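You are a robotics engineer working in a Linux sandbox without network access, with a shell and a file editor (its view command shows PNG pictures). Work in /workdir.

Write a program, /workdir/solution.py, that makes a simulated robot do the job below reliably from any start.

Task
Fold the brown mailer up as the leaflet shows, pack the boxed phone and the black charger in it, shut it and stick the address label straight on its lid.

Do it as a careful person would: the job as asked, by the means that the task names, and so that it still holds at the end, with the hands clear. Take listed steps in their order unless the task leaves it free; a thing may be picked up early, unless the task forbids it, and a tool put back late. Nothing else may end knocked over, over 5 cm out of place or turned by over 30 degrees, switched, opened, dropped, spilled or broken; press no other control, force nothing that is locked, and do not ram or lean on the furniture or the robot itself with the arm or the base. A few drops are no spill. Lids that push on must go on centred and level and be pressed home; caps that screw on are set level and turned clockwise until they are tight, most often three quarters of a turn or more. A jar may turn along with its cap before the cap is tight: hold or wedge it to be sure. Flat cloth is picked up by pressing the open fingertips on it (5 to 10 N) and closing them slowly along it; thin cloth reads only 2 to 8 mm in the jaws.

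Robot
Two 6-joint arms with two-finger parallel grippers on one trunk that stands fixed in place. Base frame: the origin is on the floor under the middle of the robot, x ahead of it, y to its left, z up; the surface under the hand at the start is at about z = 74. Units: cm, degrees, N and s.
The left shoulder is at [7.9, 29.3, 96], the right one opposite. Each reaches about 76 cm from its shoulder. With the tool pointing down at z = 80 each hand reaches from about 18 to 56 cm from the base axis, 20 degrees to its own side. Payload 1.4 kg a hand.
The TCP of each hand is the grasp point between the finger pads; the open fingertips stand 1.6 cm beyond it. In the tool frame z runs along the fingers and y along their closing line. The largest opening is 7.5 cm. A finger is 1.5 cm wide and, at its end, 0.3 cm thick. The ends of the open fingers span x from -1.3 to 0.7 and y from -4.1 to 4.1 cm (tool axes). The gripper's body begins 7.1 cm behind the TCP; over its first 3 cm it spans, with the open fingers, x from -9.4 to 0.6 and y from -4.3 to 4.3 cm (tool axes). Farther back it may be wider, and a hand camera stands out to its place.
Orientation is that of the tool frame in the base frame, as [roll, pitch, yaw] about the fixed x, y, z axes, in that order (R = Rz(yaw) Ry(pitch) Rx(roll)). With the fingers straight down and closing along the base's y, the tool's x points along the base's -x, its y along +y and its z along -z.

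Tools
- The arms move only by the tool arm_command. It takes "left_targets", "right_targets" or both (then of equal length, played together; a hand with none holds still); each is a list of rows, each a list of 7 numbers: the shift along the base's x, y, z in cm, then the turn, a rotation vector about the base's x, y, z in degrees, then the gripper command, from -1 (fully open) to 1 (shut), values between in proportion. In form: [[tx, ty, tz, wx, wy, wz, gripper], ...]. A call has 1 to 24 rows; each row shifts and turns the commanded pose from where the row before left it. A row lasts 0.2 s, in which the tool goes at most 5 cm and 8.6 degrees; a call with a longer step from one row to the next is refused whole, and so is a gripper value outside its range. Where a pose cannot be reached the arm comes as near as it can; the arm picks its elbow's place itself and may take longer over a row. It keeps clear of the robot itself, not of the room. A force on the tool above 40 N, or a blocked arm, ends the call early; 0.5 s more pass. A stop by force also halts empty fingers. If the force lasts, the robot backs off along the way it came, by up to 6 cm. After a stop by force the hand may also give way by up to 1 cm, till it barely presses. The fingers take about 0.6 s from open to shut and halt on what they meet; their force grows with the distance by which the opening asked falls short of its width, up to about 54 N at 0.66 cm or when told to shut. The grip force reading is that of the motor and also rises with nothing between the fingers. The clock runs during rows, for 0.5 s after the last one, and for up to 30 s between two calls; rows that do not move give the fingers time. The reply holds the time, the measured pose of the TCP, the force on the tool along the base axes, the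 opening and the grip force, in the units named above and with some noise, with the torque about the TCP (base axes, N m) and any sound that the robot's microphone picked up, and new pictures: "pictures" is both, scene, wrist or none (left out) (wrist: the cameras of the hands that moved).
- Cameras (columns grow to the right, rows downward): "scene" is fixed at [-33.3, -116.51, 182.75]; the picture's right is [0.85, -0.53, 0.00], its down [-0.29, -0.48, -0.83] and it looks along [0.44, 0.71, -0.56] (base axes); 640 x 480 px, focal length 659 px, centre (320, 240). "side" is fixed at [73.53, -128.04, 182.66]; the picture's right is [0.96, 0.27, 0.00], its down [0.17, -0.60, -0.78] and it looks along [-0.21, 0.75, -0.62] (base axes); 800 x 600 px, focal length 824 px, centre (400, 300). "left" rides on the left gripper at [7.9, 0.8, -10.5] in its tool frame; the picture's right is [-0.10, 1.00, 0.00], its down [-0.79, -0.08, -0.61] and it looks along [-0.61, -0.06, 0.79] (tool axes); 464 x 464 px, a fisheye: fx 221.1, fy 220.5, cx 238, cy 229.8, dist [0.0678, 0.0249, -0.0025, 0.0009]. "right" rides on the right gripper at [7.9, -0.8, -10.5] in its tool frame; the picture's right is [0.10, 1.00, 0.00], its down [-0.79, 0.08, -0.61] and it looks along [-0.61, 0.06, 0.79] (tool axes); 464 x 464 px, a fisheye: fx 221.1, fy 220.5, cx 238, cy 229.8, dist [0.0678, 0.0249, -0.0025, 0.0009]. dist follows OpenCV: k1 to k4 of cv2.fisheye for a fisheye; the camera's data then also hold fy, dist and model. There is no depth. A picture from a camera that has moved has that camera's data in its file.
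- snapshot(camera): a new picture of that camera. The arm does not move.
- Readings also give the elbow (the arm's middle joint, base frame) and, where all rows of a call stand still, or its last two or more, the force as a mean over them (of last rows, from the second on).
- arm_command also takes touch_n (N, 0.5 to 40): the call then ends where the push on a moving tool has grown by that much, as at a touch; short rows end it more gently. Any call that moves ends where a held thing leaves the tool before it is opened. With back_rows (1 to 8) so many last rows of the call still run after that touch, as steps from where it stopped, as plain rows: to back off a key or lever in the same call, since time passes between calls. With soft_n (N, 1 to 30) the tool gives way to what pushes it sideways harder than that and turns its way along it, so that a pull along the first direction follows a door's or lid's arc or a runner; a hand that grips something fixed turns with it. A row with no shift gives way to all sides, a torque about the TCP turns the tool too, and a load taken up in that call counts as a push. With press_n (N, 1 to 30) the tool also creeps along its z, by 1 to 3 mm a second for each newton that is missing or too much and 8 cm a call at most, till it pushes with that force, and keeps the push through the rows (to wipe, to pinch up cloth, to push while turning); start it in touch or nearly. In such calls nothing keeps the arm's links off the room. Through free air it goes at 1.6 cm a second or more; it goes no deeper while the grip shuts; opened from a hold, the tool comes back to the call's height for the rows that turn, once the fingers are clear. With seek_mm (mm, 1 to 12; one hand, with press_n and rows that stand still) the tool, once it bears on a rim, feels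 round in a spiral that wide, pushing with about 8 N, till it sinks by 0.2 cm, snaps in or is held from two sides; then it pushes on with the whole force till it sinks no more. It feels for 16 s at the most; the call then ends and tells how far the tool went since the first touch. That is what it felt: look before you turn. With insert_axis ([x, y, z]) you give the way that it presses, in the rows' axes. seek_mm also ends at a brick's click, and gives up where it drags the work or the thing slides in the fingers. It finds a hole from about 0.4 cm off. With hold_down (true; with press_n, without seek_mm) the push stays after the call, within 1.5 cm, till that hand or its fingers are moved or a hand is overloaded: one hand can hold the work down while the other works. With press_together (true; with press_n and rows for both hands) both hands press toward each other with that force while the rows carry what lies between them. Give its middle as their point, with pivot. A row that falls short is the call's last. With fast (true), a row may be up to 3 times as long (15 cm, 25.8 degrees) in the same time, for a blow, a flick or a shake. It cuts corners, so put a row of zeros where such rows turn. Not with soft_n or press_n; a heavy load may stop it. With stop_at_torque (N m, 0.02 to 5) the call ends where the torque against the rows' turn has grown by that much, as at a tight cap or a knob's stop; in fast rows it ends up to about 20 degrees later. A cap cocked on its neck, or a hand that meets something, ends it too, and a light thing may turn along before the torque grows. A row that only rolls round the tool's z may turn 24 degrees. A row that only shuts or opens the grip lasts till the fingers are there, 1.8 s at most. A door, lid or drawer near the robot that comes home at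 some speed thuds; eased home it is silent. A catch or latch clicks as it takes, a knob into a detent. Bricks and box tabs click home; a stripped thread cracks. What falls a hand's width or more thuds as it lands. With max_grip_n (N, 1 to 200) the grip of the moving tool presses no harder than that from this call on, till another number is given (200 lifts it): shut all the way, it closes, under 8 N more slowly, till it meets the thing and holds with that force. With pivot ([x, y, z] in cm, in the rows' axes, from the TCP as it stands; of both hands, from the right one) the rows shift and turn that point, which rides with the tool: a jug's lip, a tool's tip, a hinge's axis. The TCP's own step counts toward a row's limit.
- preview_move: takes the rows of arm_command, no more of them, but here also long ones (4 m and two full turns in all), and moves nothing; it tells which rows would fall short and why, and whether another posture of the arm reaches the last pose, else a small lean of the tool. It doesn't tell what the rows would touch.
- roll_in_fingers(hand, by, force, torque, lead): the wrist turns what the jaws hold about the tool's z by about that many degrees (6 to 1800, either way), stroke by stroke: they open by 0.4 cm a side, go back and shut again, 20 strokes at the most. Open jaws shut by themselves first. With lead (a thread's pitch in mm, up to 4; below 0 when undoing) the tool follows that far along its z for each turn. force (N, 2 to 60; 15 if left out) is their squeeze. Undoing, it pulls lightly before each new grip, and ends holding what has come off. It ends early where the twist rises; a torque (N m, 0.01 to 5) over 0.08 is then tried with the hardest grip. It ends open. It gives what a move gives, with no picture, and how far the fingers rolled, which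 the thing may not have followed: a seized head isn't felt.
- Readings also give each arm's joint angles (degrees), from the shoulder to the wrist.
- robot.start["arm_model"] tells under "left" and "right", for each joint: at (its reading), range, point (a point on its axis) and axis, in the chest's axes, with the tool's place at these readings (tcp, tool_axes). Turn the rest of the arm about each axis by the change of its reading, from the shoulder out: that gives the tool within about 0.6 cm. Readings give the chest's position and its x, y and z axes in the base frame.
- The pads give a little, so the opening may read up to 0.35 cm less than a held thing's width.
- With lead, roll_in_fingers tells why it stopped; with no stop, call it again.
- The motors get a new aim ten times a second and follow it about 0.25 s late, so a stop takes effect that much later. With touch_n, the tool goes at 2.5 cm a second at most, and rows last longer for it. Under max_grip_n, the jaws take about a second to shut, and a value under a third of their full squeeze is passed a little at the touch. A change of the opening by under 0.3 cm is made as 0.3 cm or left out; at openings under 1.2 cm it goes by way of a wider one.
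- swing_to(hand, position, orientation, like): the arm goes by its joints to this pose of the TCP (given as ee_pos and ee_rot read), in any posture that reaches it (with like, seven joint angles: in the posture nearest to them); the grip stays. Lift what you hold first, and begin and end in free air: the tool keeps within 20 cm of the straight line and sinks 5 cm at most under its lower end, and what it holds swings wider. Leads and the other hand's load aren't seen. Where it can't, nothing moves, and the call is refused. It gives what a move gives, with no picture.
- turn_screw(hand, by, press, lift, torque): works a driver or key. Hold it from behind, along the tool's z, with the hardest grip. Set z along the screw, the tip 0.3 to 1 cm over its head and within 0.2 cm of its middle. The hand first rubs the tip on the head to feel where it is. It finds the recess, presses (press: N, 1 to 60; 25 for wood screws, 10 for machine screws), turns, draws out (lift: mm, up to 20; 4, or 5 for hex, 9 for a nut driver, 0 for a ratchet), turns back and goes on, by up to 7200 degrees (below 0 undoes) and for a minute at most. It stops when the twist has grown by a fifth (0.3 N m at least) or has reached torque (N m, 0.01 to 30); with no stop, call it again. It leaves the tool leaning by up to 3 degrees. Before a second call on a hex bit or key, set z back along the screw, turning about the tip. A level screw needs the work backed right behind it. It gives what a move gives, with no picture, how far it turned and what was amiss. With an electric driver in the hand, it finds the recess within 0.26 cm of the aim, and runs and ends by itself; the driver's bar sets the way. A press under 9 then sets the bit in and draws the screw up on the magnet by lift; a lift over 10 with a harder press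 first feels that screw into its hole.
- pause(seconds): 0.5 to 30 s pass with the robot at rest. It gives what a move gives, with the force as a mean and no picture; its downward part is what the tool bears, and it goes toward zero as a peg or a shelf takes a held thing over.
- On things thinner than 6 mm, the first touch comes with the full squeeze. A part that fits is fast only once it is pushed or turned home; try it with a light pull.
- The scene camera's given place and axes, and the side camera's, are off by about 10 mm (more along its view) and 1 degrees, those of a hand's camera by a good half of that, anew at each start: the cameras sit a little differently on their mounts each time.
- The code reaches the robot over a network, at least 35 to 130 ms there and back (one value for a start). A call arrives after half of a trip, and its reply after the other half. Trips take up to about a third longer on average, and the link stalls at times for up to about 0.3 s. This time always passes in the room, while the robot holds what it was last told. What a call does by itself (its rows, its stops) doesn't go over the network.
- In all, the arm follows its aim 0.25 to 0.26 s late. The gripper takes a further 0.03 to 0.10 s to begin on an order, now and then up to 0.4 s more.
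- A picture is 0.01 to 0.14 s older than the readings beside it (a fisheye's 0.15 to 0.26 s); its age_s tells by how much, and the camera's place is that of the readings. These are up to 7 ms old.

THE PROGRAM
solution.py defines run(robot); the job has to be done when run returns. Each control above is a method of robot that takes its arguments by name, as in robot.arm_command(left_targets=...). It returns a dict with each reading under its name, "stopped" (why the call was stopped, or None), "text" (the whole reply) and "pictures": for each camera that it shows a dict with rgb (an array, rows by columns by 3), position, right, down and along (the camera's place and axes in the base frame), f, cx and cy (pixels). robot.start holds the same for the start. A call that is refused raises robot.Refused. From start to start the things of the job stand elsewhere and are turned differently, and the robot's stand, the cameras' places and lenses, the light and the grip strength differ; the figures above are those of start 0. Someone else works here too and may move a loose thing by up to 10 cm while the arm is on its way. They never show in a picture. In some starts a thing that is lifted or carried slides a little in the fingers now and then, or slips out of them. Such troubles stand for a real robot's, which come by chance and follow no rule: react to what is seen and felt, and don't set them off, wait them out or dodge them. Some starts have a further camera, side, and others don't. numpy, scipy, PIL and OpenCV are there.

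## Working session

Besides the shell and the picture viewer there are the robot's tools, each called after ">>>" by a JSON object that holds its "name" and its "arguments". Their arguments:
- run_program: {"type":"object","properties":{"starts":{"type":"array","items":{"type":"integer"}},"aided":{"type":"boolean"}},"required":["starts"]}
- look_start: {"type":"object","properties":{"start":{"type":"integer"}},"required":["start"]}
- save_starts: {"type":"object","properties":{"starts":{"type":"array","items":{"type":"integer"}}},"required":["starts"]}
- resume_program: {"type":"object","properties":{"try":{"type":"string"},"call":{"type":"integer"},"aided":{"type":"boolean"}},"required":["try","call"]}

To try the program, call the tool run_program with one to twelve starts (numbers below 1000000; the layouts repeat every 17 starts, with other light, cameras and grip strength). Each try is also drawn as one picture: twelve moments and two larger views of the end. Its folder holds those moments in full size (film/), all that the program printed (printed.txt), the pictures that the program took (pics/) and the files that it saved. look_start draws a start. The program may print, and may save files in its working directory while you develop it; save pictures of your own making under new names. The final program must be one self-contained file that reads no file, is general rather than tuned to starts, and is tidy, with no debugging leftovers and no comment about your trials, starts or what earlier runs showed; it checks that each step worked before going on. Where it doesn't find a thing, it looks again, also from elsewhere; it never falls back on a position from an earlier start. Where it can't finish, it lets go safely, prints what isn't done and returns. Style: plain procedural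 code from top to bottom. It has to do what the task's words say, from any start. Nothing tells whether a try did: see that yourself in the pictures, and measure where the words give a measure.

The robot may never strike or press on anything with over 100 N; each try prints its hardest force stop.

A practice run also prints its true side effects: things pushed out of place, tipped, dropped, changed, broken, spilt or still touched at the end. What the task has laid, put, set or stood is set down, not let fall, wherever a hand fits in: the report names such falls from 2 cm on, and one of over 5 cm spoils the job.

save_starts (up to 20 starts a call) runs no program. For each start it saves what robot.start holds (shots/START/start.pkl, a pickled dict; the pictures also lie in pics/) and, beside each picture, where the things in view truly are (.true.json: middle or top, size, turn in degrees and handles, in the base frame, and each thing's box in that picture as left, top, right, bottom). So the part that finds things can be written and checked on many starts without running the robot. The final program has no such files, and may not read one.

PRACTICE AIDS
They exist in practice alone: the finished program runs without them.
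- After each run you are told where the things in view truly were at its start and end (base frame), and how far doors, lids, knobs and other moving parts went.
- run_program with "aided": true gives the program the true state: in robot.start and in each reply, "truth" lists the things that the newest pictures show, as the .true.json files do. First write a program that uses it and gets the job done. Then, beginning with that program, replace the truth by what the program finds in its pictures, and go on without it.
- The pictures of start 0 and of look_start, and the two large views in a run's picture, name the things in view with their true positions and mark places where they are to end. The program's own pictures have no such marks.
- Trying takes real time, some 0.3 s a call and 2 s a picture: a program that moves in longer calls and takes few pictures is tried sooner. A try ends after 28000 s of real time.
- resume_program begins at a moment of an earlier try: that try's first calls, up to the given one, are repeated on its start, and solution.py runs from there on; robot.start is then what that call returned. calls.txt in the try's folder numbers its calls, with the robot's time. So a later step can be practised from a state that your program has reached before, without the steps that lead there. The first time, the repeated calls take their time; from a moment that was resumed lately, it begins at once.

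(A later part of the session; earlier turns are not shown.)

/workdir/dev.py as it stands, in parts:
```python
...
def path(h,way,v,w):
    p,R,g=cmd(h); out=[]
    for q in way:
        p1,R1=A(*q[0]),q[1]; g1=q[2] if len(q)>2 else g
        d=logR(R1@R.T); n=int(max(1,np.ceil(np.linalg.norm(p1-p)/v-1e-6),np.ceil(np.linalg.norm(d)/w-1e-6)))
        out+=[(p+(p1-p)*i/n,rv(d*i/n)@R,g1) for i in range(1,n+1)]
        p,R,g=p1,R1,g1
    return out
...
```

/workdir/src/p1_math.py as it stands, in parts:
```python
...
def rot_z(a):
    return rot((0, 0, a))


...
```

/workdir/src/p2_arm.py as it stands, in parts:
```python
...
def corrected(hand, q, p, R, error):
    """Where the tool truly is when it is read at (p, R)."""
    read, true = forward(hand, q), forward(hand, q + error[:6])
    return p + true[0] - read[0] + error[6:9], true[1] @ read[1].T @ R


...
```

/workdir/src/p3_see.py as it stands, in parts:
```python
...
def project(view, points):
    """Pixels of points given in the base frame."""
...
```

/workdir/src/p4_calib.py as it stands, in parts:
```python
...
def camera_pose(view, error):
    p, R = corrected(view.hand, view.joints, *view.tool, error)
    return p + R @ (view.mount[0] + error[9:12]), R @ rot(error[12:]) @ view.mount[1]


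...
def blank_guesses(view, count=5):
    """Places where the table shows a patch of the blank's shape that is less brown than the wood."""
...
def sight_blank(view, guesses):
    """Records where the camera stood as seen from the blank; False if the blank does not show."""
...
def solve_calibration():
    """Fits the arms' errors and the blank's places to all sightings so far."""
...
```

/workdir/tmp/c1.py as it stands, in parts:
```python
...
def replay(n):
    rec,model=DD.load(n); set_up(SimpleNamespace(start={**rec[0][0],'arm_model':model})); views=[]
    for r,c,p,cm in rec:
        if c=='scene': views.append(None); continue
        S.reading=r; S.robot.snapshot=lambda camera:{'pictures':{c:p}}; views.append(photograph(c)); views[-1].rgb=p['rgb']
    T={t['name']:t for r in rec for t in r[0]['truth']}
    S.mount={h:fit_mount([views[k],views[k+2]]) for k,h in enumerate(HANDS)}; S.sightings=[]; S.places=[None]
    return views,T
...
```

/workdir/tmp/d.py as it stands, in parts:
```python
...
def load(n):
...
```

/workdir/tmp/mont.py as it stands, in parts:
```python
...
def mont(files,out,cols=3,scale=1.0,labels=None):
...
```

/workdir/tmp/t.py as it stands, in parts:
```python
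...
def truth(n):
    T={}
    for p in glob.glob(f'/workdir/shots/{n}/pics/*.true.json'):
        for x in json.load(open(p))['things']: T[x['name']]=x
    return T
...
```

```bash
cd /workdir; cat dev.py; cat dry.py; cat solution.py; cat tmp/c1.py tmp/d.py tmp/v.py tmp/t.py; ls runs | tail -30
```

```text
import sys,os,pickle,glob,re
sys.path.insert(0,'/workdir')
from kin import *
np.set_printoptions(precision=2,suppress=True,linewidth=200)
A=lambda *a: np.array(a,float)
H=('left','right')
class S: pass
s=S()
def init(robot):
    s.robot=robot; s.r=robot.start; s.log={}; s.truth={}
    t=robot.start['time']
    if t>0:
        src=open('/workdir/resume_from').read().strip()
        s.log=pickle.load(open(glob.glob(f'/workdir/runs/{src}*/state.pkl')[0],'rb'))
        k=min(s.log,key=lambda x:abs(x-t)); s.v=pickle.loads(s.log[k]); s.log={a:b for a,b in s.log.items() if a<=k}
        print('resumed',t,k)
    else:
        st=robot.start
        s.v={'cmd':{h:[A(*st[h+'_ee_pos']),eul(st[h+'_ee_rot']),-1.] for h in H},'model':st['arm_model'],'n':0}
    s.arm={h:Arm(s.v['model'][h]) for h in H}
    take(robot.start,0)
def take(r,n=1):
    s.r=r; s.v['n']+=n
    s.v.setdefault('truth',{})
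    for t in r.get('truth') or []: s.v['truth'][t['name'].replace('brown mailer ','')]=t
    if 'time' in r:
        s.last=r; save()
        with open('log.pkl','ab') as f: pickle.dump(({k:v for k,v in r.items() if k not in('pictures','text','truth','arm_model')},s.v['cmd']),f)
    return r
def save():
    s.log[s.last['time']]=pickle.dumps(s.v); pickle.dump(s.log,open('state.pkl','wb'))
def meas(h): return A(*s.last[h+'_ee_pos']),eul(s.last[h+'_ee_rot'])
def cmd(h): return s.v['cmd'][h]
def mailer():
    t=s.v['truth']['brown mailer']; Q=Rz(t['yaw']+90); return A(*t['centre'][:2],74.0)+Q[:,0]*5.42*(np.cos(np.radians(t['tilt']))-1),Q
def angles():
    ab=lambda n:''.join(w[0] for w in n.replace('brown mailer ','').split())
    out={}
    for t in s.r.get('truth') or []:
        if 'now' in t: out[ab(t['name'])]=round(t['now'])
        elif t['name']=='brown mailer': out['M']=(*t['centre'],t['yaw'],t['tilt'])
    return ' '.join(f'{k}={v}' for k,v in sorted(out.items()))
def path(h,way,v,w):
    p,R,g=cmd(h); out=[]
    for q in way:
        p1,R1=A(*q[0]),q[1]; g1=q[2] if len(q)>2 else g
        d=logR(R1@R.T); n=int(max(1,np.ceil(np.linalg.norm(p1-p)/v-1e-6),np.ceil(np.linalg.norm(d)/w-1e-6)))
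        out+=[(p+(p1-p)*i/n,rv(d*i/n)@R,g1) for i in range(1,n+1)]
        p,R,g=p1,R1,g1
    return out
def move(left=None,right=None,v=3.,w=7.,hold=0,say=None,**k):
    P={h:path(h,x if isinstance(x,list) else [x],v,w) for h,x in (('left',left),('right',right)) if x is not None}
    n=max(len(x) for x in P.values())+hold
    for h in P: P[h]+= [P[h][-1]]*(n-len(P[h]))
    pic=k.pop('pictures',None)
    for i in range(0,n,24):
        a={}
        for h in P:
            p,R,g=cmd(h); rows=[]
            for p1,R1,g1 in P[h][i:i+24]:
                rows.append([*map(float,p1-p),*map(float,logR(R1@R.T)),float(g1)]); p,R,g=p1,R1,g1
            a[h+'_targets']=rows; s.v['cmd'][h]=[p,R,g]
        if pic and i+24>=n: a['pictures']=pic
        r=take(s.robot.arm_command(**a,**k))
        odd={x:r[x] for x in r if not re.match(r'(left|right)_(ee_|contact_f|torque|gripper_w|grip_f|joint a|elbow|mean f)|(left|right) joints allow|stops so|time|chest|stopped|text|pictures|truth|heard',x)}
        if r.get('heard'): print('HEARD',r['heard'])
        for x in odd: print('ODD',x[:24],str(odd[x])[:110], x[24:200])
        if any('out of reach' in x for x in odd): raise RuntimeError('short')
        if r['stopped']:
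            print('STOP',r['stopped'])
            for h in P: s.v['cmd'][h][:2]=meas(h)
            save()
            if 'blocked' in r['stopped']: raise RuntimeError('blocked')
            break
    if say is not None:
        for h in P: report(h,say)
    return r
def report(h,say=''):
    r=s.last; p,R=meas(h)
    print(f"#{s.v['n']} {say} {h[0]} lag",p-cmd(h)[0],logR(R@cmd(h)[1].T).round(0),'F',A(*r[h+'_contact_force']).round(0),'w',r[h+'_gripper_width'],r.get('sound',''))
def grip(h,g,n=3,**k):
    p,R,_=cmd(h); return move(**{h:(p,R,g)},hold=n-1,**k)
def snap(c,say=''):
    r=take(s.robot.snapshot(camera=c)); print(f"#{s.v['n']} {say} [{c}]",angles() if say else ""); return r['pictures'][c]
def G(width): return 1-2*width/7.5
def tool(z,x):
    z=A(*z);z/=np.linalg.norm(z);x=A(*x);x-=z*(x@z);x/=np.linalg.norm(x); return np.array([x,np.cross(z,x),z]).T
def at(P,R,pt=(0,0,1.6)): return A(*P)-R@A(*pt)
# dry run: python dry.py RUN CALL  (fake robot that follows commands; prints reach / collision warnings only)
import sys,os,pickle,glob,io,contextlib,runpy
sys.path.insert(0,'/workdir'); os.makedirs('/tmp/dry',exist_ok=True); os.chdir('/tmp/dry')
from lib import *
import dev
X=np.array([[0,.3,1,.7],[-1,.7,-2,1.3],[-3,1,-5,2],[7.9,0,-10.5,2.5],[-7.5,2.5,-8.5,2],[-1,2.5,-8.5,2],[-3,0,-13,3.5],[-3,0,-18,3.5],[-8,0,-12,2.5],[3,0,-13,1.5],[-3,0,-23,3.5]],float)
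C=np.vstack([X[:,:3],X[:,:3]*[1,-1,1]]); RR=np.r_[X[:,3],X[:,3]]
np.set_printoptions(legacy='1.25')
def balls(p,R,g):
    c=C.copy(); w=(1-g)*3.75/2; c[:3,1]+=w; c[len(X):len(X)+3,1]-=w; return p+c@R.T
class Fake:
    def __init__(f):
        if len(sys.argv)>2:
            log=pickle.load(open(glob.glob(f'/workdir/runs/{sys.argv[1]}*/state.pkl')[0],'rb'))
            t=max(k for k in log if pickle.loads(log[k])['n']<=int(sys.argv[2])); v=pickle.loads(log[t]); open('/workdir/resume_from','w').write(sys.argv[1])
            f.st={h:list(v['cmd'][h]) for h in H}; model=v['model']; f.t=t; tr=[]
        else:
            n=sys.argv[1]; st=pickle.load(open(f'/workdir/shots/{n}/start.pkl','rb')); model=st['arm_model']; f.t=0
            f.st={h:[A(*st[h+'_ee_pos']),eul(st[h+'_ee_rot']),-1.] for h in H}
            import json; tr=[x for p in glob.glob(f'/workdir/shots/{n}/pics/*.true.json') for v in json.load(open(p)).values() if isinstance(v,list) for x in v]
        f.arm={h:Arm(model[h]) for h in H}; f.q={h:f.arm[h].ik(*f.st[h][:2])[0] for h in H}
        f.start=f.reply(0); f.start.update(arm_model=model,truth=tr)
    def reply(f,dt=1):
        f.t+=dt; r={'time':f.t,'stopped':None,'text':'','pictures':{c:{} for c in ('side','scene','left','right')}}
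        for h in H:
            p,R,g=f.st[h]; r.update({h+'_ee_pos':p,h+'_ee_rot':Rot.from_matrix(R).as_euler('xyz',degrees=True),h+'_contact_force':[0,0,0],h+'_mean force':[0,0,0],h+'_torque':[0,0,0],h+'_grip_force':0,h+'_gripper_width':(1-g)*3.75,h+'_joint angles':np.insert(f.q[h],2,0)})
        return r
    def snapshot(f,camera): return f.reply()
    def pause(f,seconds): return f.reply()
    def arm_command(f,**k):
        warn={}; n=max(len(k.get(h+'_targets',[])) for h in H)
        for i in range(n):
            for h in H:
                if h+'_targets' not in k: continue
                r=k[h+'_targets'][i]; p,R,g=f.st[h]; f.st[h]=[p+r[:3],rv(r[3:6])@R,r[6]]
                q,e=f.arm[h].ik(*f.st[h][:2],f.q[h]); f.q[h]=q if e<.2 else f.q[h]; b=balls(*f.st[h])
                if e>.2: warn[h+' reach']=(i,float(round(e,1)),q.round(0))
                c=platform(*f.st[h])
                if c<.7 and c<warn.get(h+' body',(0,9))[1]: warn[h+' body']=(i,round(c,1))
                lo=(b[:,2]-RR)[np.arange(len(b))%len(X)>2].min()-74
                if lo<.3: warn[h+' low']=(i,round(lo,1))
            d=np.linalg.norm(balls(*f.st['left'])[:,None]-balls(*f.st['right'])[None],axis=-1)-RR[:,None]-RR
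            for h in H:
                P=f.arm[h].fk(f.q[h])[2]; L=np.array([P[2]+(P[3]-P[2])*k for k in np.linspace(0,1,7)]+[P[4]])
                P=f.arm[OT[h]].fk(f.q[OT[h]])[2]; B=np.vstack([balls(*f.st[OT[h]]),[P[2]+(P[3]-P[2])*k for k in np.linspace(0,1,7)],[P[4]]])
                e=np.linalg.norm(L[:,None]-B[None],axis=-1)-4-np.r_[RR,[4]*8]
                if e.min()<4 and e.min()<warn.get(h+' arm',(0,9))[1]: warn[h+' arm']=(i,round(e.min(),1),np.unravel_index(e.argmin(),e.shape))
            if d.min()<.6 and d.min()<warn.get('hands',(0,9))[1]: warn['hands']=(i,round(d.min(),1),np.array(np.unravel_index(d.argmin(),d.shape))%len(X))
        if warn:
            import traceback; fr=[x for x in traceback.extract_stack() if x.filename.endswith(('steps.py','solution.py'))][-1]
            print(fr.name,fr.lineno,warn,file=sys.stderr)
        return f.reply()
import lib
def land(h,t,above=3): go(h,hover(t,above),v=5,w=8); go(h,t)
lib.land=land
with contextlib.redirect_stdout(io.StringIO()): runpy.run_path('/workdir/solution.py')['run'](Fake())
print('dry ok')
import sys; sys.path.insert(0,'/workdir')
from steps import *
def run(robot):
    init(robot); setM((A(0,0,0),np.eye(3))); rec=[]
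    def shot(c):
        r=take(robot.snapshot(camera=c)); rec.append(({k:v for k,v in r.items() if k not in('pictures','text')},c,r['pictures'][c],{h:tuple(cmd(h)) for h in H}))
    def both(*a,**k): move(**{h:T(h,*a,**k) for h in H},v=5,w=8.5,hold=2)
    both((34,17,97),Z(8,6),w=7.5); shot('left'); shot('right')
    both((34,17,97),Z(8,6),w=0); move(**{h:tuple(cmd(h)) for h in H},hold=2); shot('left'); shot('right')
    both((42,31,98),Z(22,0)); shot('left'); shot('right'); shot('scene')
    for h in H:
        for P,z,x in (((44,12,88),Z(15,10),FR),((46,10,86),Z(35,0),FR),((30,10,86),Z(-10,15),FR),((35,14,86),Z(0,0),(-.5,-.8,0)),((33,15,88),Z(0,20),(-.6,.8,0)),((38,6,85),Z(20,28),O),((36,14,87),Z(10,50),O),((28,6,84),Z(15,28),O)):
            go(h,T(h,P,z,x),v=5,w=8.5,hold=2); shot(h)
        go(h,T(h,(36,31,94),Z(12,0)),v=5,w=8.5,hold=2); shot(h)
    pickle.dump((rec,robot.start['arm_model']),open('rec.pkl','wb'))
import sys,time; sys.path.insert(0,'/workdir/tmp'); sys.path.insert(0,'/workdir/src')
import d as DD
from p4_calib import *
np.set_printoptions(precision=2,suppress=True,linewidth=200)
def replay(n):
    rec,model=DD.load(n); set_up(SimpleNamespace(start={**rec[0][0],'arm_model':model})); views=[]
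    for r,c,p,cm in rec:
        if c=='scene': views.append(None); continue
        S.reading=r; S.robot.snapshot=lambda camera:{'pictures':{c:p}}; views.append(photograph(c)); views[-1].rgb=p['rgb']
    T={t['name']:t for r in rec for t in r[0]['truth']}
    S.mount={h:fit_mount([views[k],views[k+2]]) for k,h in enumerate(HANDS)}; S.sightings=[]; S.places=[None]
    return views,T
if __name__=='__main__':
  for n in (18,21,25,28,31,33):
    t0=time.time(); views,T=replay(n); M=T['brown mailer']; true=vec(*M['centre'][:2],M['yaw']+90); print(n,true,S.mount['left'][0],S.mount['right'][0]); out=[]
    for i,v in enumerate(views[2:],2):
        if v is None: continue
        v.position,v.axes=camera_pose(v,S.error[v.hand])
        ok=sight_blank(v,blank_guesses(v) if i<6 else [S.mailer]); 
        if ok: solve_calibration()
        out.append(f'{int(ok)}')
        if i in(3,5,9,18,24): out.append(str(S.places[0]-true))
    print('  ',*out,round(time.time()-t0,1)); print('  ',S.error['left'][:9],S.error['right'][:9])
import sys,pickle,glob; sys.path.insert(0,'/workdir'); sys.path.insert(0,'/workdir/tmp')
from lib import *
from mont import mont
def logs(d):
    out=[]; f=open(d+'/log.pkl','rb')
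    try:
        while 1: out.append(pickle.load(f))
    except EOFError: return out
def load(n):
    d=f'/workdir/runs/080_start{n}'; rec,model=pickle.load(open(d+'/rec.pkl','rb')); L=[x[0] for x in logs(d)]; k=0
    for r,c,p,cm in rec:
        for x in p:
            if isinstance(p[x],list): p[x]=np.array(p[x])
        k=max([k]+[i for i,l in enumerate(L) if i<len(L) and all(np.allclose(logs_[i][1][h][0],cm[h][0]) for h in H)]) if 0 else k
    full=logs(d)
    for r,c,p,cm in rec:
        m=[l for l,cc in full if all(np.allclose(cc[h][0],cm[h][0]) and cc[h][2]==cm[h][2] for h in H)][-1]
        for x in m: r.setdefault(x,m[x])
    return rec,model
# usage: v.py run cam cols scale [from to] [crop x0 y0 x1 y1]
import glob,cv2,sys,os
sys.path.insert(0,'/workdir/tmp')
from mont import mont
a=sys.argv
d=glob.glob(f'/workdir/runs/{a[1]}*')[0]
fs=sorted((f for c in a[2].split(',') for f in glob.glob(f'{d}/pics/*{c}.png')),key=lambda f:int(os.path.basename(f).split('_')[0]))
fs=[f for f in fs if not os.path.basename(f).startswith('000')]
if len(a)>6: fs=fs[int(a[5]):int(a[6])]
ims=[]
for f in fs:
    i=cv2.imread(f)
    if i.shape[0]==464: i=i[::-1,::-1].copy()
    if len(a)>7: x0,y0,x1,y1=map(int,a[7:11]); i=i[y0:y1,x0:x1]
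    ims.append(i)
print(len(fs)); mont(ims,'/workdir/tmp/a.png',int(a[3]),float(a[4]),[os.path.basename(f)[:-4] for f in fs])
import sys,pickle,json,glob; sys.path.insert(0,'/workdir')
from lib import *
def truth(n):
    T={}
    for p in glob.glob(f'/workdir/shots/{n}/pics/*.true.json'):
        for x in json.load(open(p))['things']: T[x['name']]=x
    return T
if __name__=='__main__':
  st=pickle.load(open('/workdir/shots/0/start.pkl','rb')); arm=Arm(st['arm_model']['left'])
  print(arm.rng,arm.pt,arm.ax,arm.tcp,arm.at)
  for n in range(17):
    T_=truth(n); L=T_['address label']; Q=Rz(L['yaw']+90); c=A(*L['centre']); out=[]
    for az in (-45,0,45):
      for pitch in (15,30,45,60):
        best=None
        for side in (1,-1):
            co,si=cs(pitch); R=Q@Rz(az)@tool((co,0,-si),(0,side,0)); P=c+Q@A(-3.4,0,0.3); p=P-R[:,2]*1.6
            q,e=arm.ik(p,R); W=arm.fk(q)[2]
            if e<.2 and platform(p,R)>.5:
                d=np.linalg.norm((W[4]-A(7.9,29.3,0))[:2])
                best=f'{d:.0f}'
        out.append(best or '--')
      out.append('|')
    print(n,L['centre'],L['yaw'],' '.join(out))
056_start0
057_start0
058_start0
059_start0
060_start0
061_start0
062_start0
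063_start0
064_start0
065_start0
066_start0
067_start0
068_start0
069_start0
070_start0
071_start0
072_start0
073_start0
074_start0
075_start0
076_start0
077_start0
078_start0
079_start0
080_start18
080_start21
080_start25
080_start28
080_start31
080_start33
```

```bash
cd /workdir; cat > tmp/m1.py <<'E'
import sys; sys.path.insert(0,'/workdir/tmp')
from c1 import *
from mont import mont
ims=[]
for n in (18,21,25,28,31,33):
    views,T=replay(n)
    ims+= [views[i].rgb[::-1,::-1,::-1].copy() for i in (4,5)]
mont(ims,'/workdir/tmp/a.png',4,0.85,['']*12)
E
python tmp/m1.py; cat tmp/mont.py; python - <<'E'
import sys; sys.path.insert(0,'/workdir/tmp')
from t import truth
T=truth(4)
for k,v in T.items():
    if 'mailer ' not in k: print(k,{a:b for a,b in v.items() if a not in('name','box')})
E
```

```text
import sys,cv2,numpy as np
def mont(files,out,cols=3,scale=1.0,labels=None):
    ims=[cv2.imread(f) if isinstance(f,str) else f for f in files]
    ims=[cv2.resize(i,None,fx=scale,fy=scale,interpolation=cv2.INTER_AREA if scale<1 else cv2.INTER_CUBIC) for i in ims]
    h=max(i.shape[0] for i in ims); w=max(i.shape[1] for i in ims)
    rows=(len(ims)+cols-1)//cols
    M=np.zeros((rows*h,cols*w,3),np.uint8)
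    for k,i in enumerate(ims):
        r,c=divmod(k,cols); M[r*h:r*h+i.shape[0],c*w:c*w+i.shape[1]]=i
        if labels: cv2.putText(M,str(labels[k]),(c*w+4,r*h+16),0,0.55,(0,255,255),1,cv2.LINE_AA)
    cv2.imwrite(out,M)
if __name__=='__main__':
    mont(sys.argv[4:],sys.argv[1],int(sys.argv[2]),float(sys.argv[3]),[f.split('/')[-1][:-4] for f in sys.argv[4:]])
brown mailer {'centre': [25.9, 9.7, 74.1], 'size': [19.6, 10.8, 0.3], 'yaw': -110.0, 'tilt': 0, 'foot_top_z': [74.0, 74.3]}
boxed phone {'centre': [54.1, -16.9, 74.8], 'size': [13.2, 5.8, 1.7], 'yaw': 173.0, 'tilt': 0, 'foot_top_z': [74.0, 75.7]}
black charger {'centre': [34.3, -19.4, 75.0], 'size': [6.6, 3.8, 2.1], 'yaw': 178.0, 'tilt': 0, 'foot_top_z': [74.0, 76.1]}
address label {'centre': [46.2, 37.6, 81.5], 'size': [9.6, 9.2, 0.0], 'yaw': -73.0, 'tilt': 0, 'foot_top_z': [81.4, 81.6]}
```

View /workdir/tmp/a.png

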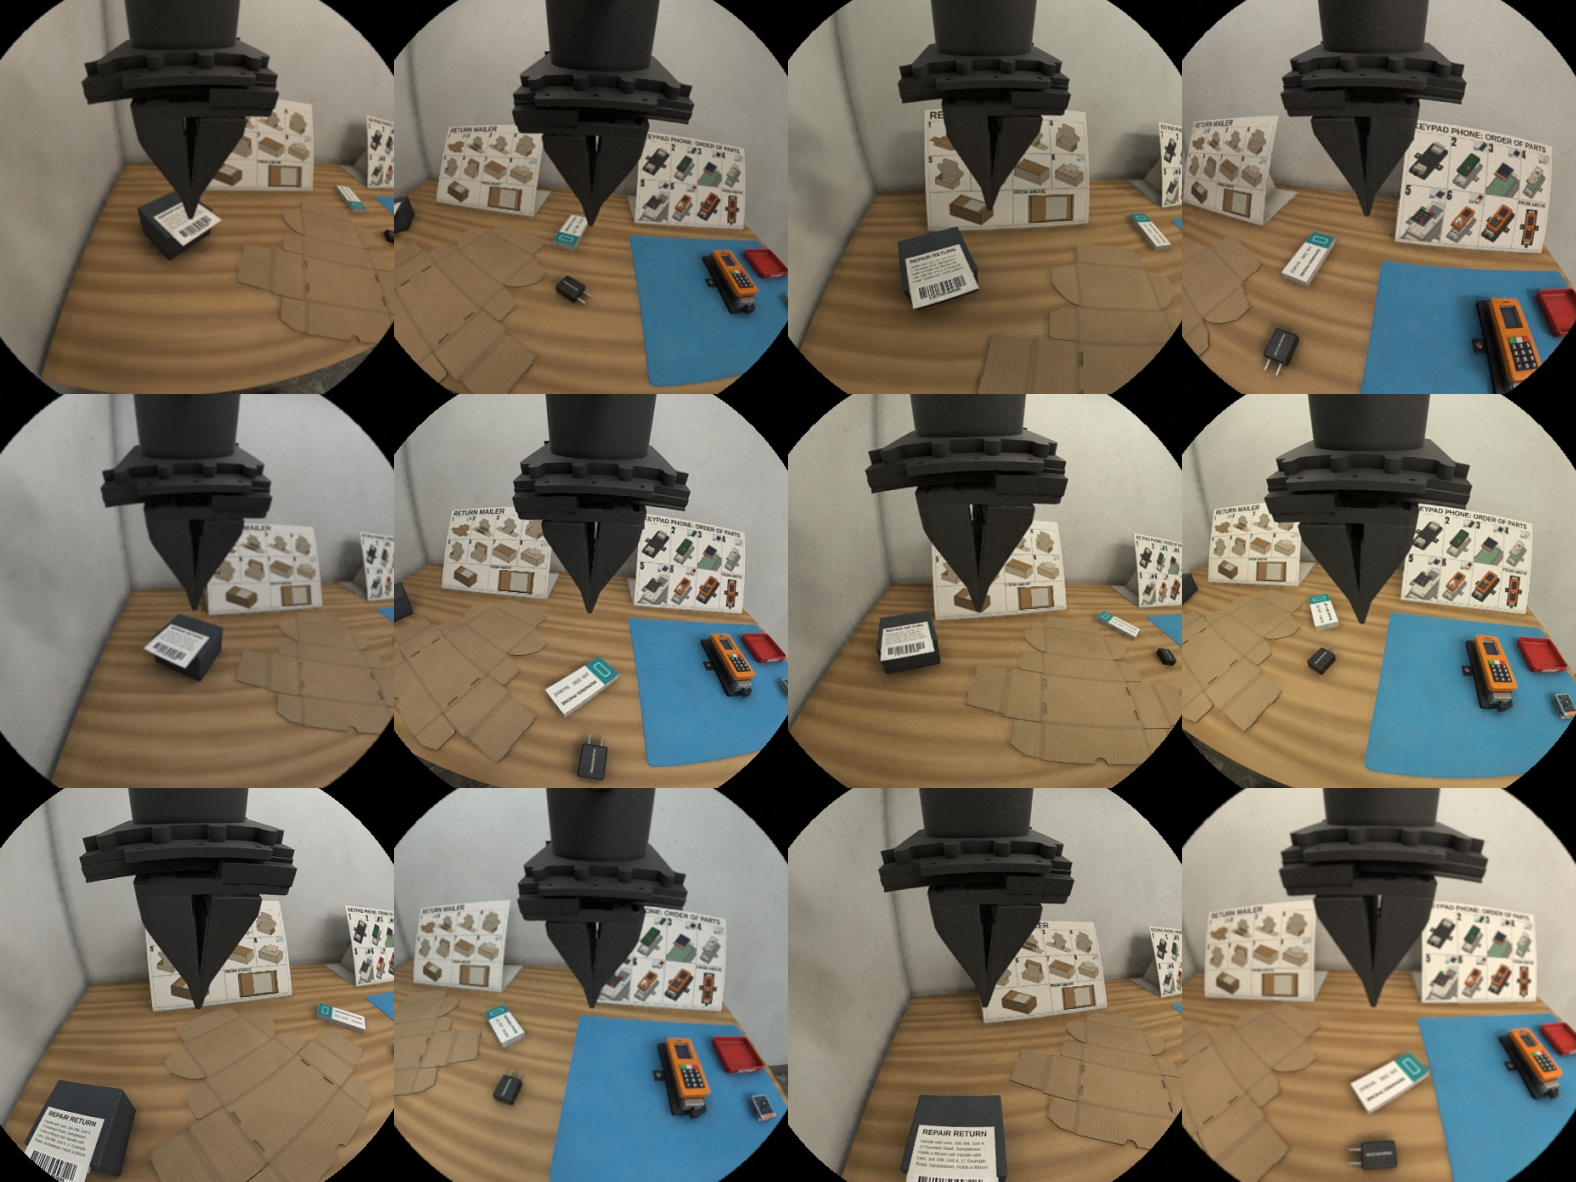

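```bash
cd /workdir; cat > tmp/m2.py <<'E'
import sys; sys.path.insert(0,'/workdir/tmp')
from c1 import *
from mont import mont
ims=[]
for n in (18,21,25,28,31,33):
    views,T=replay(n)
    for i,v in enumerate(views[2:],2):
        if v is None: continue
        v.position,v.axes=camera_pose(v,S.error[v.hand])
        if sight_blank(v,blank_guesses(v) if i<6 else [S.mailer]): solve_calibration()
    for v in views:
        if v is not None: v.position,v.axes=camera_pose(v,S.error[v.hand])
    import pickle; pickle.dump((views,T,S.error,S.mailer,S.arm),open(f'/workdir/tmp/sv{n}.pkl','wb'))
    out=[]
    for name,vi,pts in (('boxed phone',5,[(-4,0),(4.5,1.8),(-4.5,1.8),(0,2.3)]),('black charger',5,[(0,1),(0,-1)]),('address label',4,[(0,0),(4,4)])):
        t=T[name]; v=views[vi]; log=v.log; wood=np.median(log[(abs(v.tones[...,1])<.05)&(v.clear>0)],0)
        for p in pts:
            P=vec(*t['centre'][:2],t['foot_top_z'][1])+rot_z(t['yaw'])@vec(*p,0); q=project(v,P).round().astype(int)
            d=np.median(log[q[1]-1:q[1]+2,q[0]-1:q[0]+2].reshape(-1,3),0)-wood; out.append(vec(d.mean(),d[0]-d[2],d[1]-d[2]))
    v=views[5];  wood=np.median(v.log[(abs(v.tones[...,1])<.05)&(v.clear>0)],0); q=project(v,vec(40,-52,74)).round().astype(int); d=v.log[q[1],q[0]]-wood; out.append(vec(d.mean(),d[0]-d[2],d[1]-d[2]))
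    print(n,*out,'wood',np.exp(wood).round())
    for k in (0,2):
        v=views[k]; im=v.rgb[...,::-1].copy()
        if n==25:
            for z in np.arange(1.6,-12,-1.):
                for y in np.arange(-7,7.1,1):
                    p,R=corrected(v.hand,v.joints,*v.tool,S.error[v.hand]); q=project(v,p+R@vec(.8,y,z)).round().astype(int); cv2.circle(im,tuple(map(int,q)),1,(0,255,255) if y else (0,0,255),-1)
            ims.append(im[::-1,::-1].copy())
mont(ims,'/workdir/tmp/a.png',2,1.4,['']*12)
E
python tmp/m2.py
```

```text
18 [-0.16 -1.21 -0.32] [ 0.34 -0.42 -0.25] [-0.1  -1.16 -0.31] [ 0.48 -0.43 -0.26] [-0.76 -0.21 -0.14] [-0.76 -0.43 -0.26] [-1.1  -0.29 -0.18] [-1.14 -0.35 -0.2 ] [-0.03 -1.38 -0.54] wood [134. 108.  77.]
21 [-0.14 -1.43 -0.37] [ 0.29 -0.52 -0.31] [-0.03 -1.28 -0.38] [ 0.61 -0.53 -0.32] [-0.51 -0.62 -0.38] [-0.6  -0.58 -0.37] [ 0.39 -0.41 -0.24] [-0.63 -0.59 -0.34] [-1.82 -0.64 -0.4 ] wood [150. 116.  78.]
25 [-0.23 -1.51 -0.33] [ 0.08 -0.41 -0.26] [ 0.07 -1.11 -0.31] [ 0.66 -0.41 -0.24] [-0.9  -0.23 -0.12] [-0.53 -0.45 -0.29] [ 0.75 -0.14 -0.08] [ 0.76 -0.13 -0.07] [ 0.04 -1.36 -0.54] wood [145. 121.  90.]
28 [-0.12 -1.2  -0.36] [ 0.52 -0.54 -0.34] [-0.1  -0.72 -0.23] [ 0.32 -0.54 -0.33] [-0.14  0.02  0.01] [-0.77 -0.51 -0.32] [ 0.4  -0.42 -0.27] [ 0.17 -0.44 -0.27] [-0.06 -1.47 -0.6 ] wood [176. 142.  92.]
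31 [-0.13 -1.3  -0.37] [ 0.58 -0.51 -0.31] [-0.11 -1.18 -0.37] [ 0.57 -0.5  -0.3 ] [-0.67 -0.38 -0.25] [-0.7  -0.55 -0.35] [ 0.52 -0.41 -0.24] [ 0.54 -0.42 -0.25] [-0.26 -1.41 -0.6 ] wood [156. 129.  92.]
33 [-0.17 -1.38 -0.33] [ 0.19 -0.41 -0.25] [ 0.17 -1.01 -0.31] [ 0.62 -0.43 -0.26] [-0.72 -0.47 -0.3 ] [-0.62 -0.47 -0.3 ] [ 1.3  -0.15 -0.09] [ 1.28 -0.14 -0.09] [ 0.04 -1.35 -0.53] wood [161. 130.  92.]
```

View /workdir/tmp/a.png

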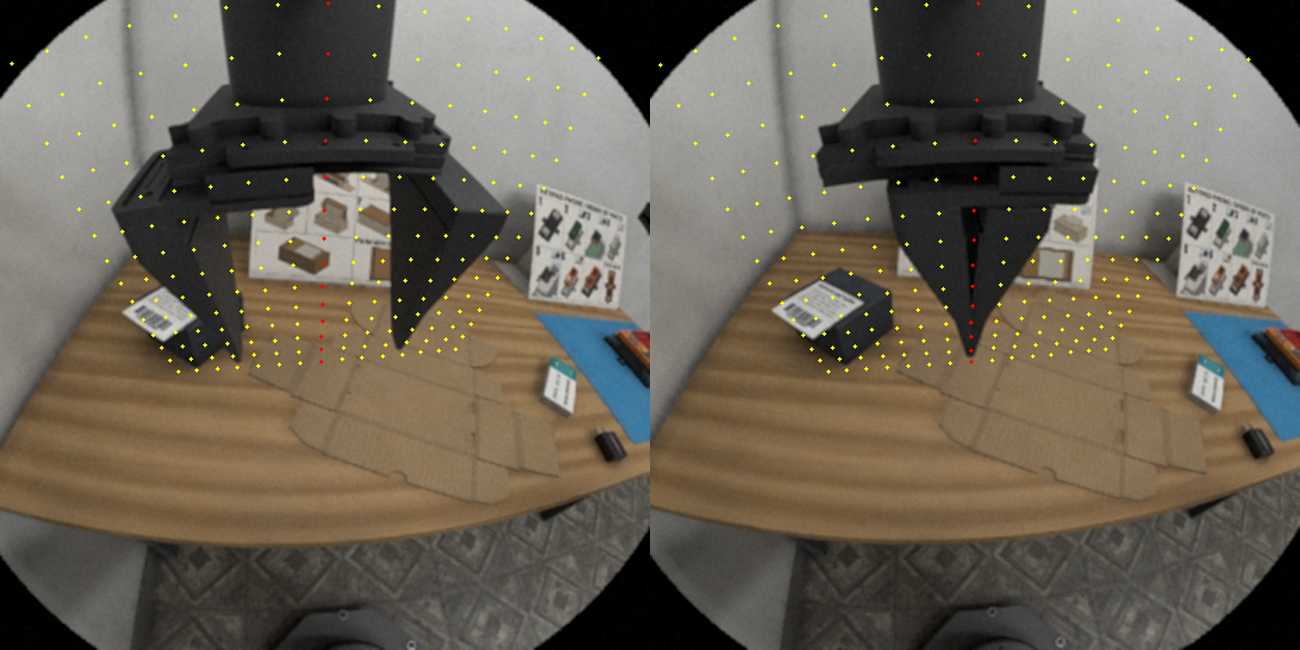

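```bash
cd /workdir; grep -h "ODD" runs/*/printed.txt | cut -c1-330 | awk '{k=$2$3$4$5; if(c[k]++<3) print}' | head -14; grep -h "HEARD\|STOP" runs/*/printed.txt | cut -c1-250| sort | uniq -c | sort -rn | head -14; python - <<'E'
import pickle
st=pickle.load(open('/workdir/shots/0/start.pkl','rb')); print(st['arm_model']['left']['range'],st['arm_model']['right']['range'],list(st.keys()))
E
head -5 runs/079_start0/calls.txt; ls runs/079_start0
```

```text
ODD {"left joints allow a turn about the tool's z of": [140.0, -110.0], "right joints allow a turn about the tool's z of": [110.0, -130.0]}
ODD {"left joints allow a turn about the tool's z of": [70.0, -170.0]}
ODD {"left joints allow a turn about the tool's z of": [70.0, -170.0]}
ODD {"right joints allow a turn about the tool's z of": [160.0, -10.0]}
ODD {"right joints allow a turn about the tool's z of": [50.0, -10.0]}
ODD {"right joints allow a turn about the tool's z of": [40.0, -70.0]}
ODD {'right hand out of reach, approached as far as the arm can': 'row 3 (row 3: the arm would meet the other arm; short by 0.6 cm and 5.0 degrees)', "right joints allow a turn about the tool's z of": [0.0, -70.0]}
ODD {'right hand out of reach, approached as far as the arm can': "row 3 (row 3: the arm would meet the robot's body; short by 0.4 cm and 1.0 degrees)", "right joints allow a turn about the tool's z of": [30.0, 0.0]}
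ODD {'right hand out of reach, approached as far as the arm can': 'row 11 (row 11: the arm would meet the other arm; short by 1.1 cm and 1.0 degrees)', "right joints allow a turn about the tool's z of": [0.0, -70.0]}
ODD stops so far 1, the hardest at 40 N
ODD stops so far 1, the hardest at 40 N
ODD stops so far 1, the hardest at 40 N
ODD right hand out of reach, row 4 (row 4: the arm would meet the other arm; short by 0.5 cm and 3.0 degrees)
ODD left hand out of reach,  row 3 (row 3: the arm would meet the robot's body; short by 0.7 cm and 0.0 degrees)
      2 STOP stopped in row 6 (left hand): the arm was blocked (forearm on something outside); the commanded pose is now the measured one
      2 STOP stopped in row 5 (left hand): the arm was blocked (forearm on something outside); the commanded pose is now the measured one
      1 STOP stopped in row 7 (left hand): the held thing left the tool; the commanded pose is now the measured one
      1 STOP stopped in row 6 (right hand): the force on the tool passed its limit at 40 N (the readings are from after the stop); the commanded pose is now the measured one
      1 STOP stopped in row 4 (right hand): the held thing left the tool; the commanded pose is now the measured one
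      1 STOP stopped in row 3 (left hand): the force on the tool passed its limit at 40 N (the readings are from after the stop); the commanded pose is now the measured one
      1 STOP stopped in row 3 (left hand): the arm was blocked (forearm on something outside); the commanded pose is now the measured one
      1 STOP stopped in row 12 (left hand): the arm was blocked; the commanded pose is now the measured one
      1 STOP stopped in row 11 (right hand): the force on the tool passed its limit at 40 N (the readings are from after the stop); the commanded pose is now the measured one
      1 STOP stopped in row 1 (right hand): the held thing left the tool; the commanded pose is now the measured one
      1 HEARD thud
      1 HEARD click, click
[[-148.0, 173.0], [-88.0, 118.0], [0.0, 0.0], [2.0, 175.0], [-88.0, 88.0], [2.0, 178.0], [-118.0, 118.0]] [[-148.0, 173.0], [-88.0, 118.0], [0.0, 0.0], [2.0, 175.0], [-88.0, 88.0], [2.0, 178.0], [-118.0, 118.0]] ['stopped', 'text', 'time', 'left_ee_pos', 'left_ee_rot', 'left_contact_force', 'left_torque', 'left_gripper_width', 'left_grip_force', 'left_joint angles', 'left_elbow', 'right_ee_pos', 'right_ee_rot', 'right_contact_force', 'right_torque', 'right_gripper_width', 'right_grip_force', 'right_joint angles', 'right_elbow', 'chest position', 'chest axes', 'pictures', 'arm_model']
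1 0.1 s snapshot
2 1.9 s arm_command
3 3.7 s arm_command
4 5.3 s arm_command
5 6.9 s arm_command
calls.txt
film
film.png
log.pkl
pics
printed.txt
solution.py
state.pkl
```

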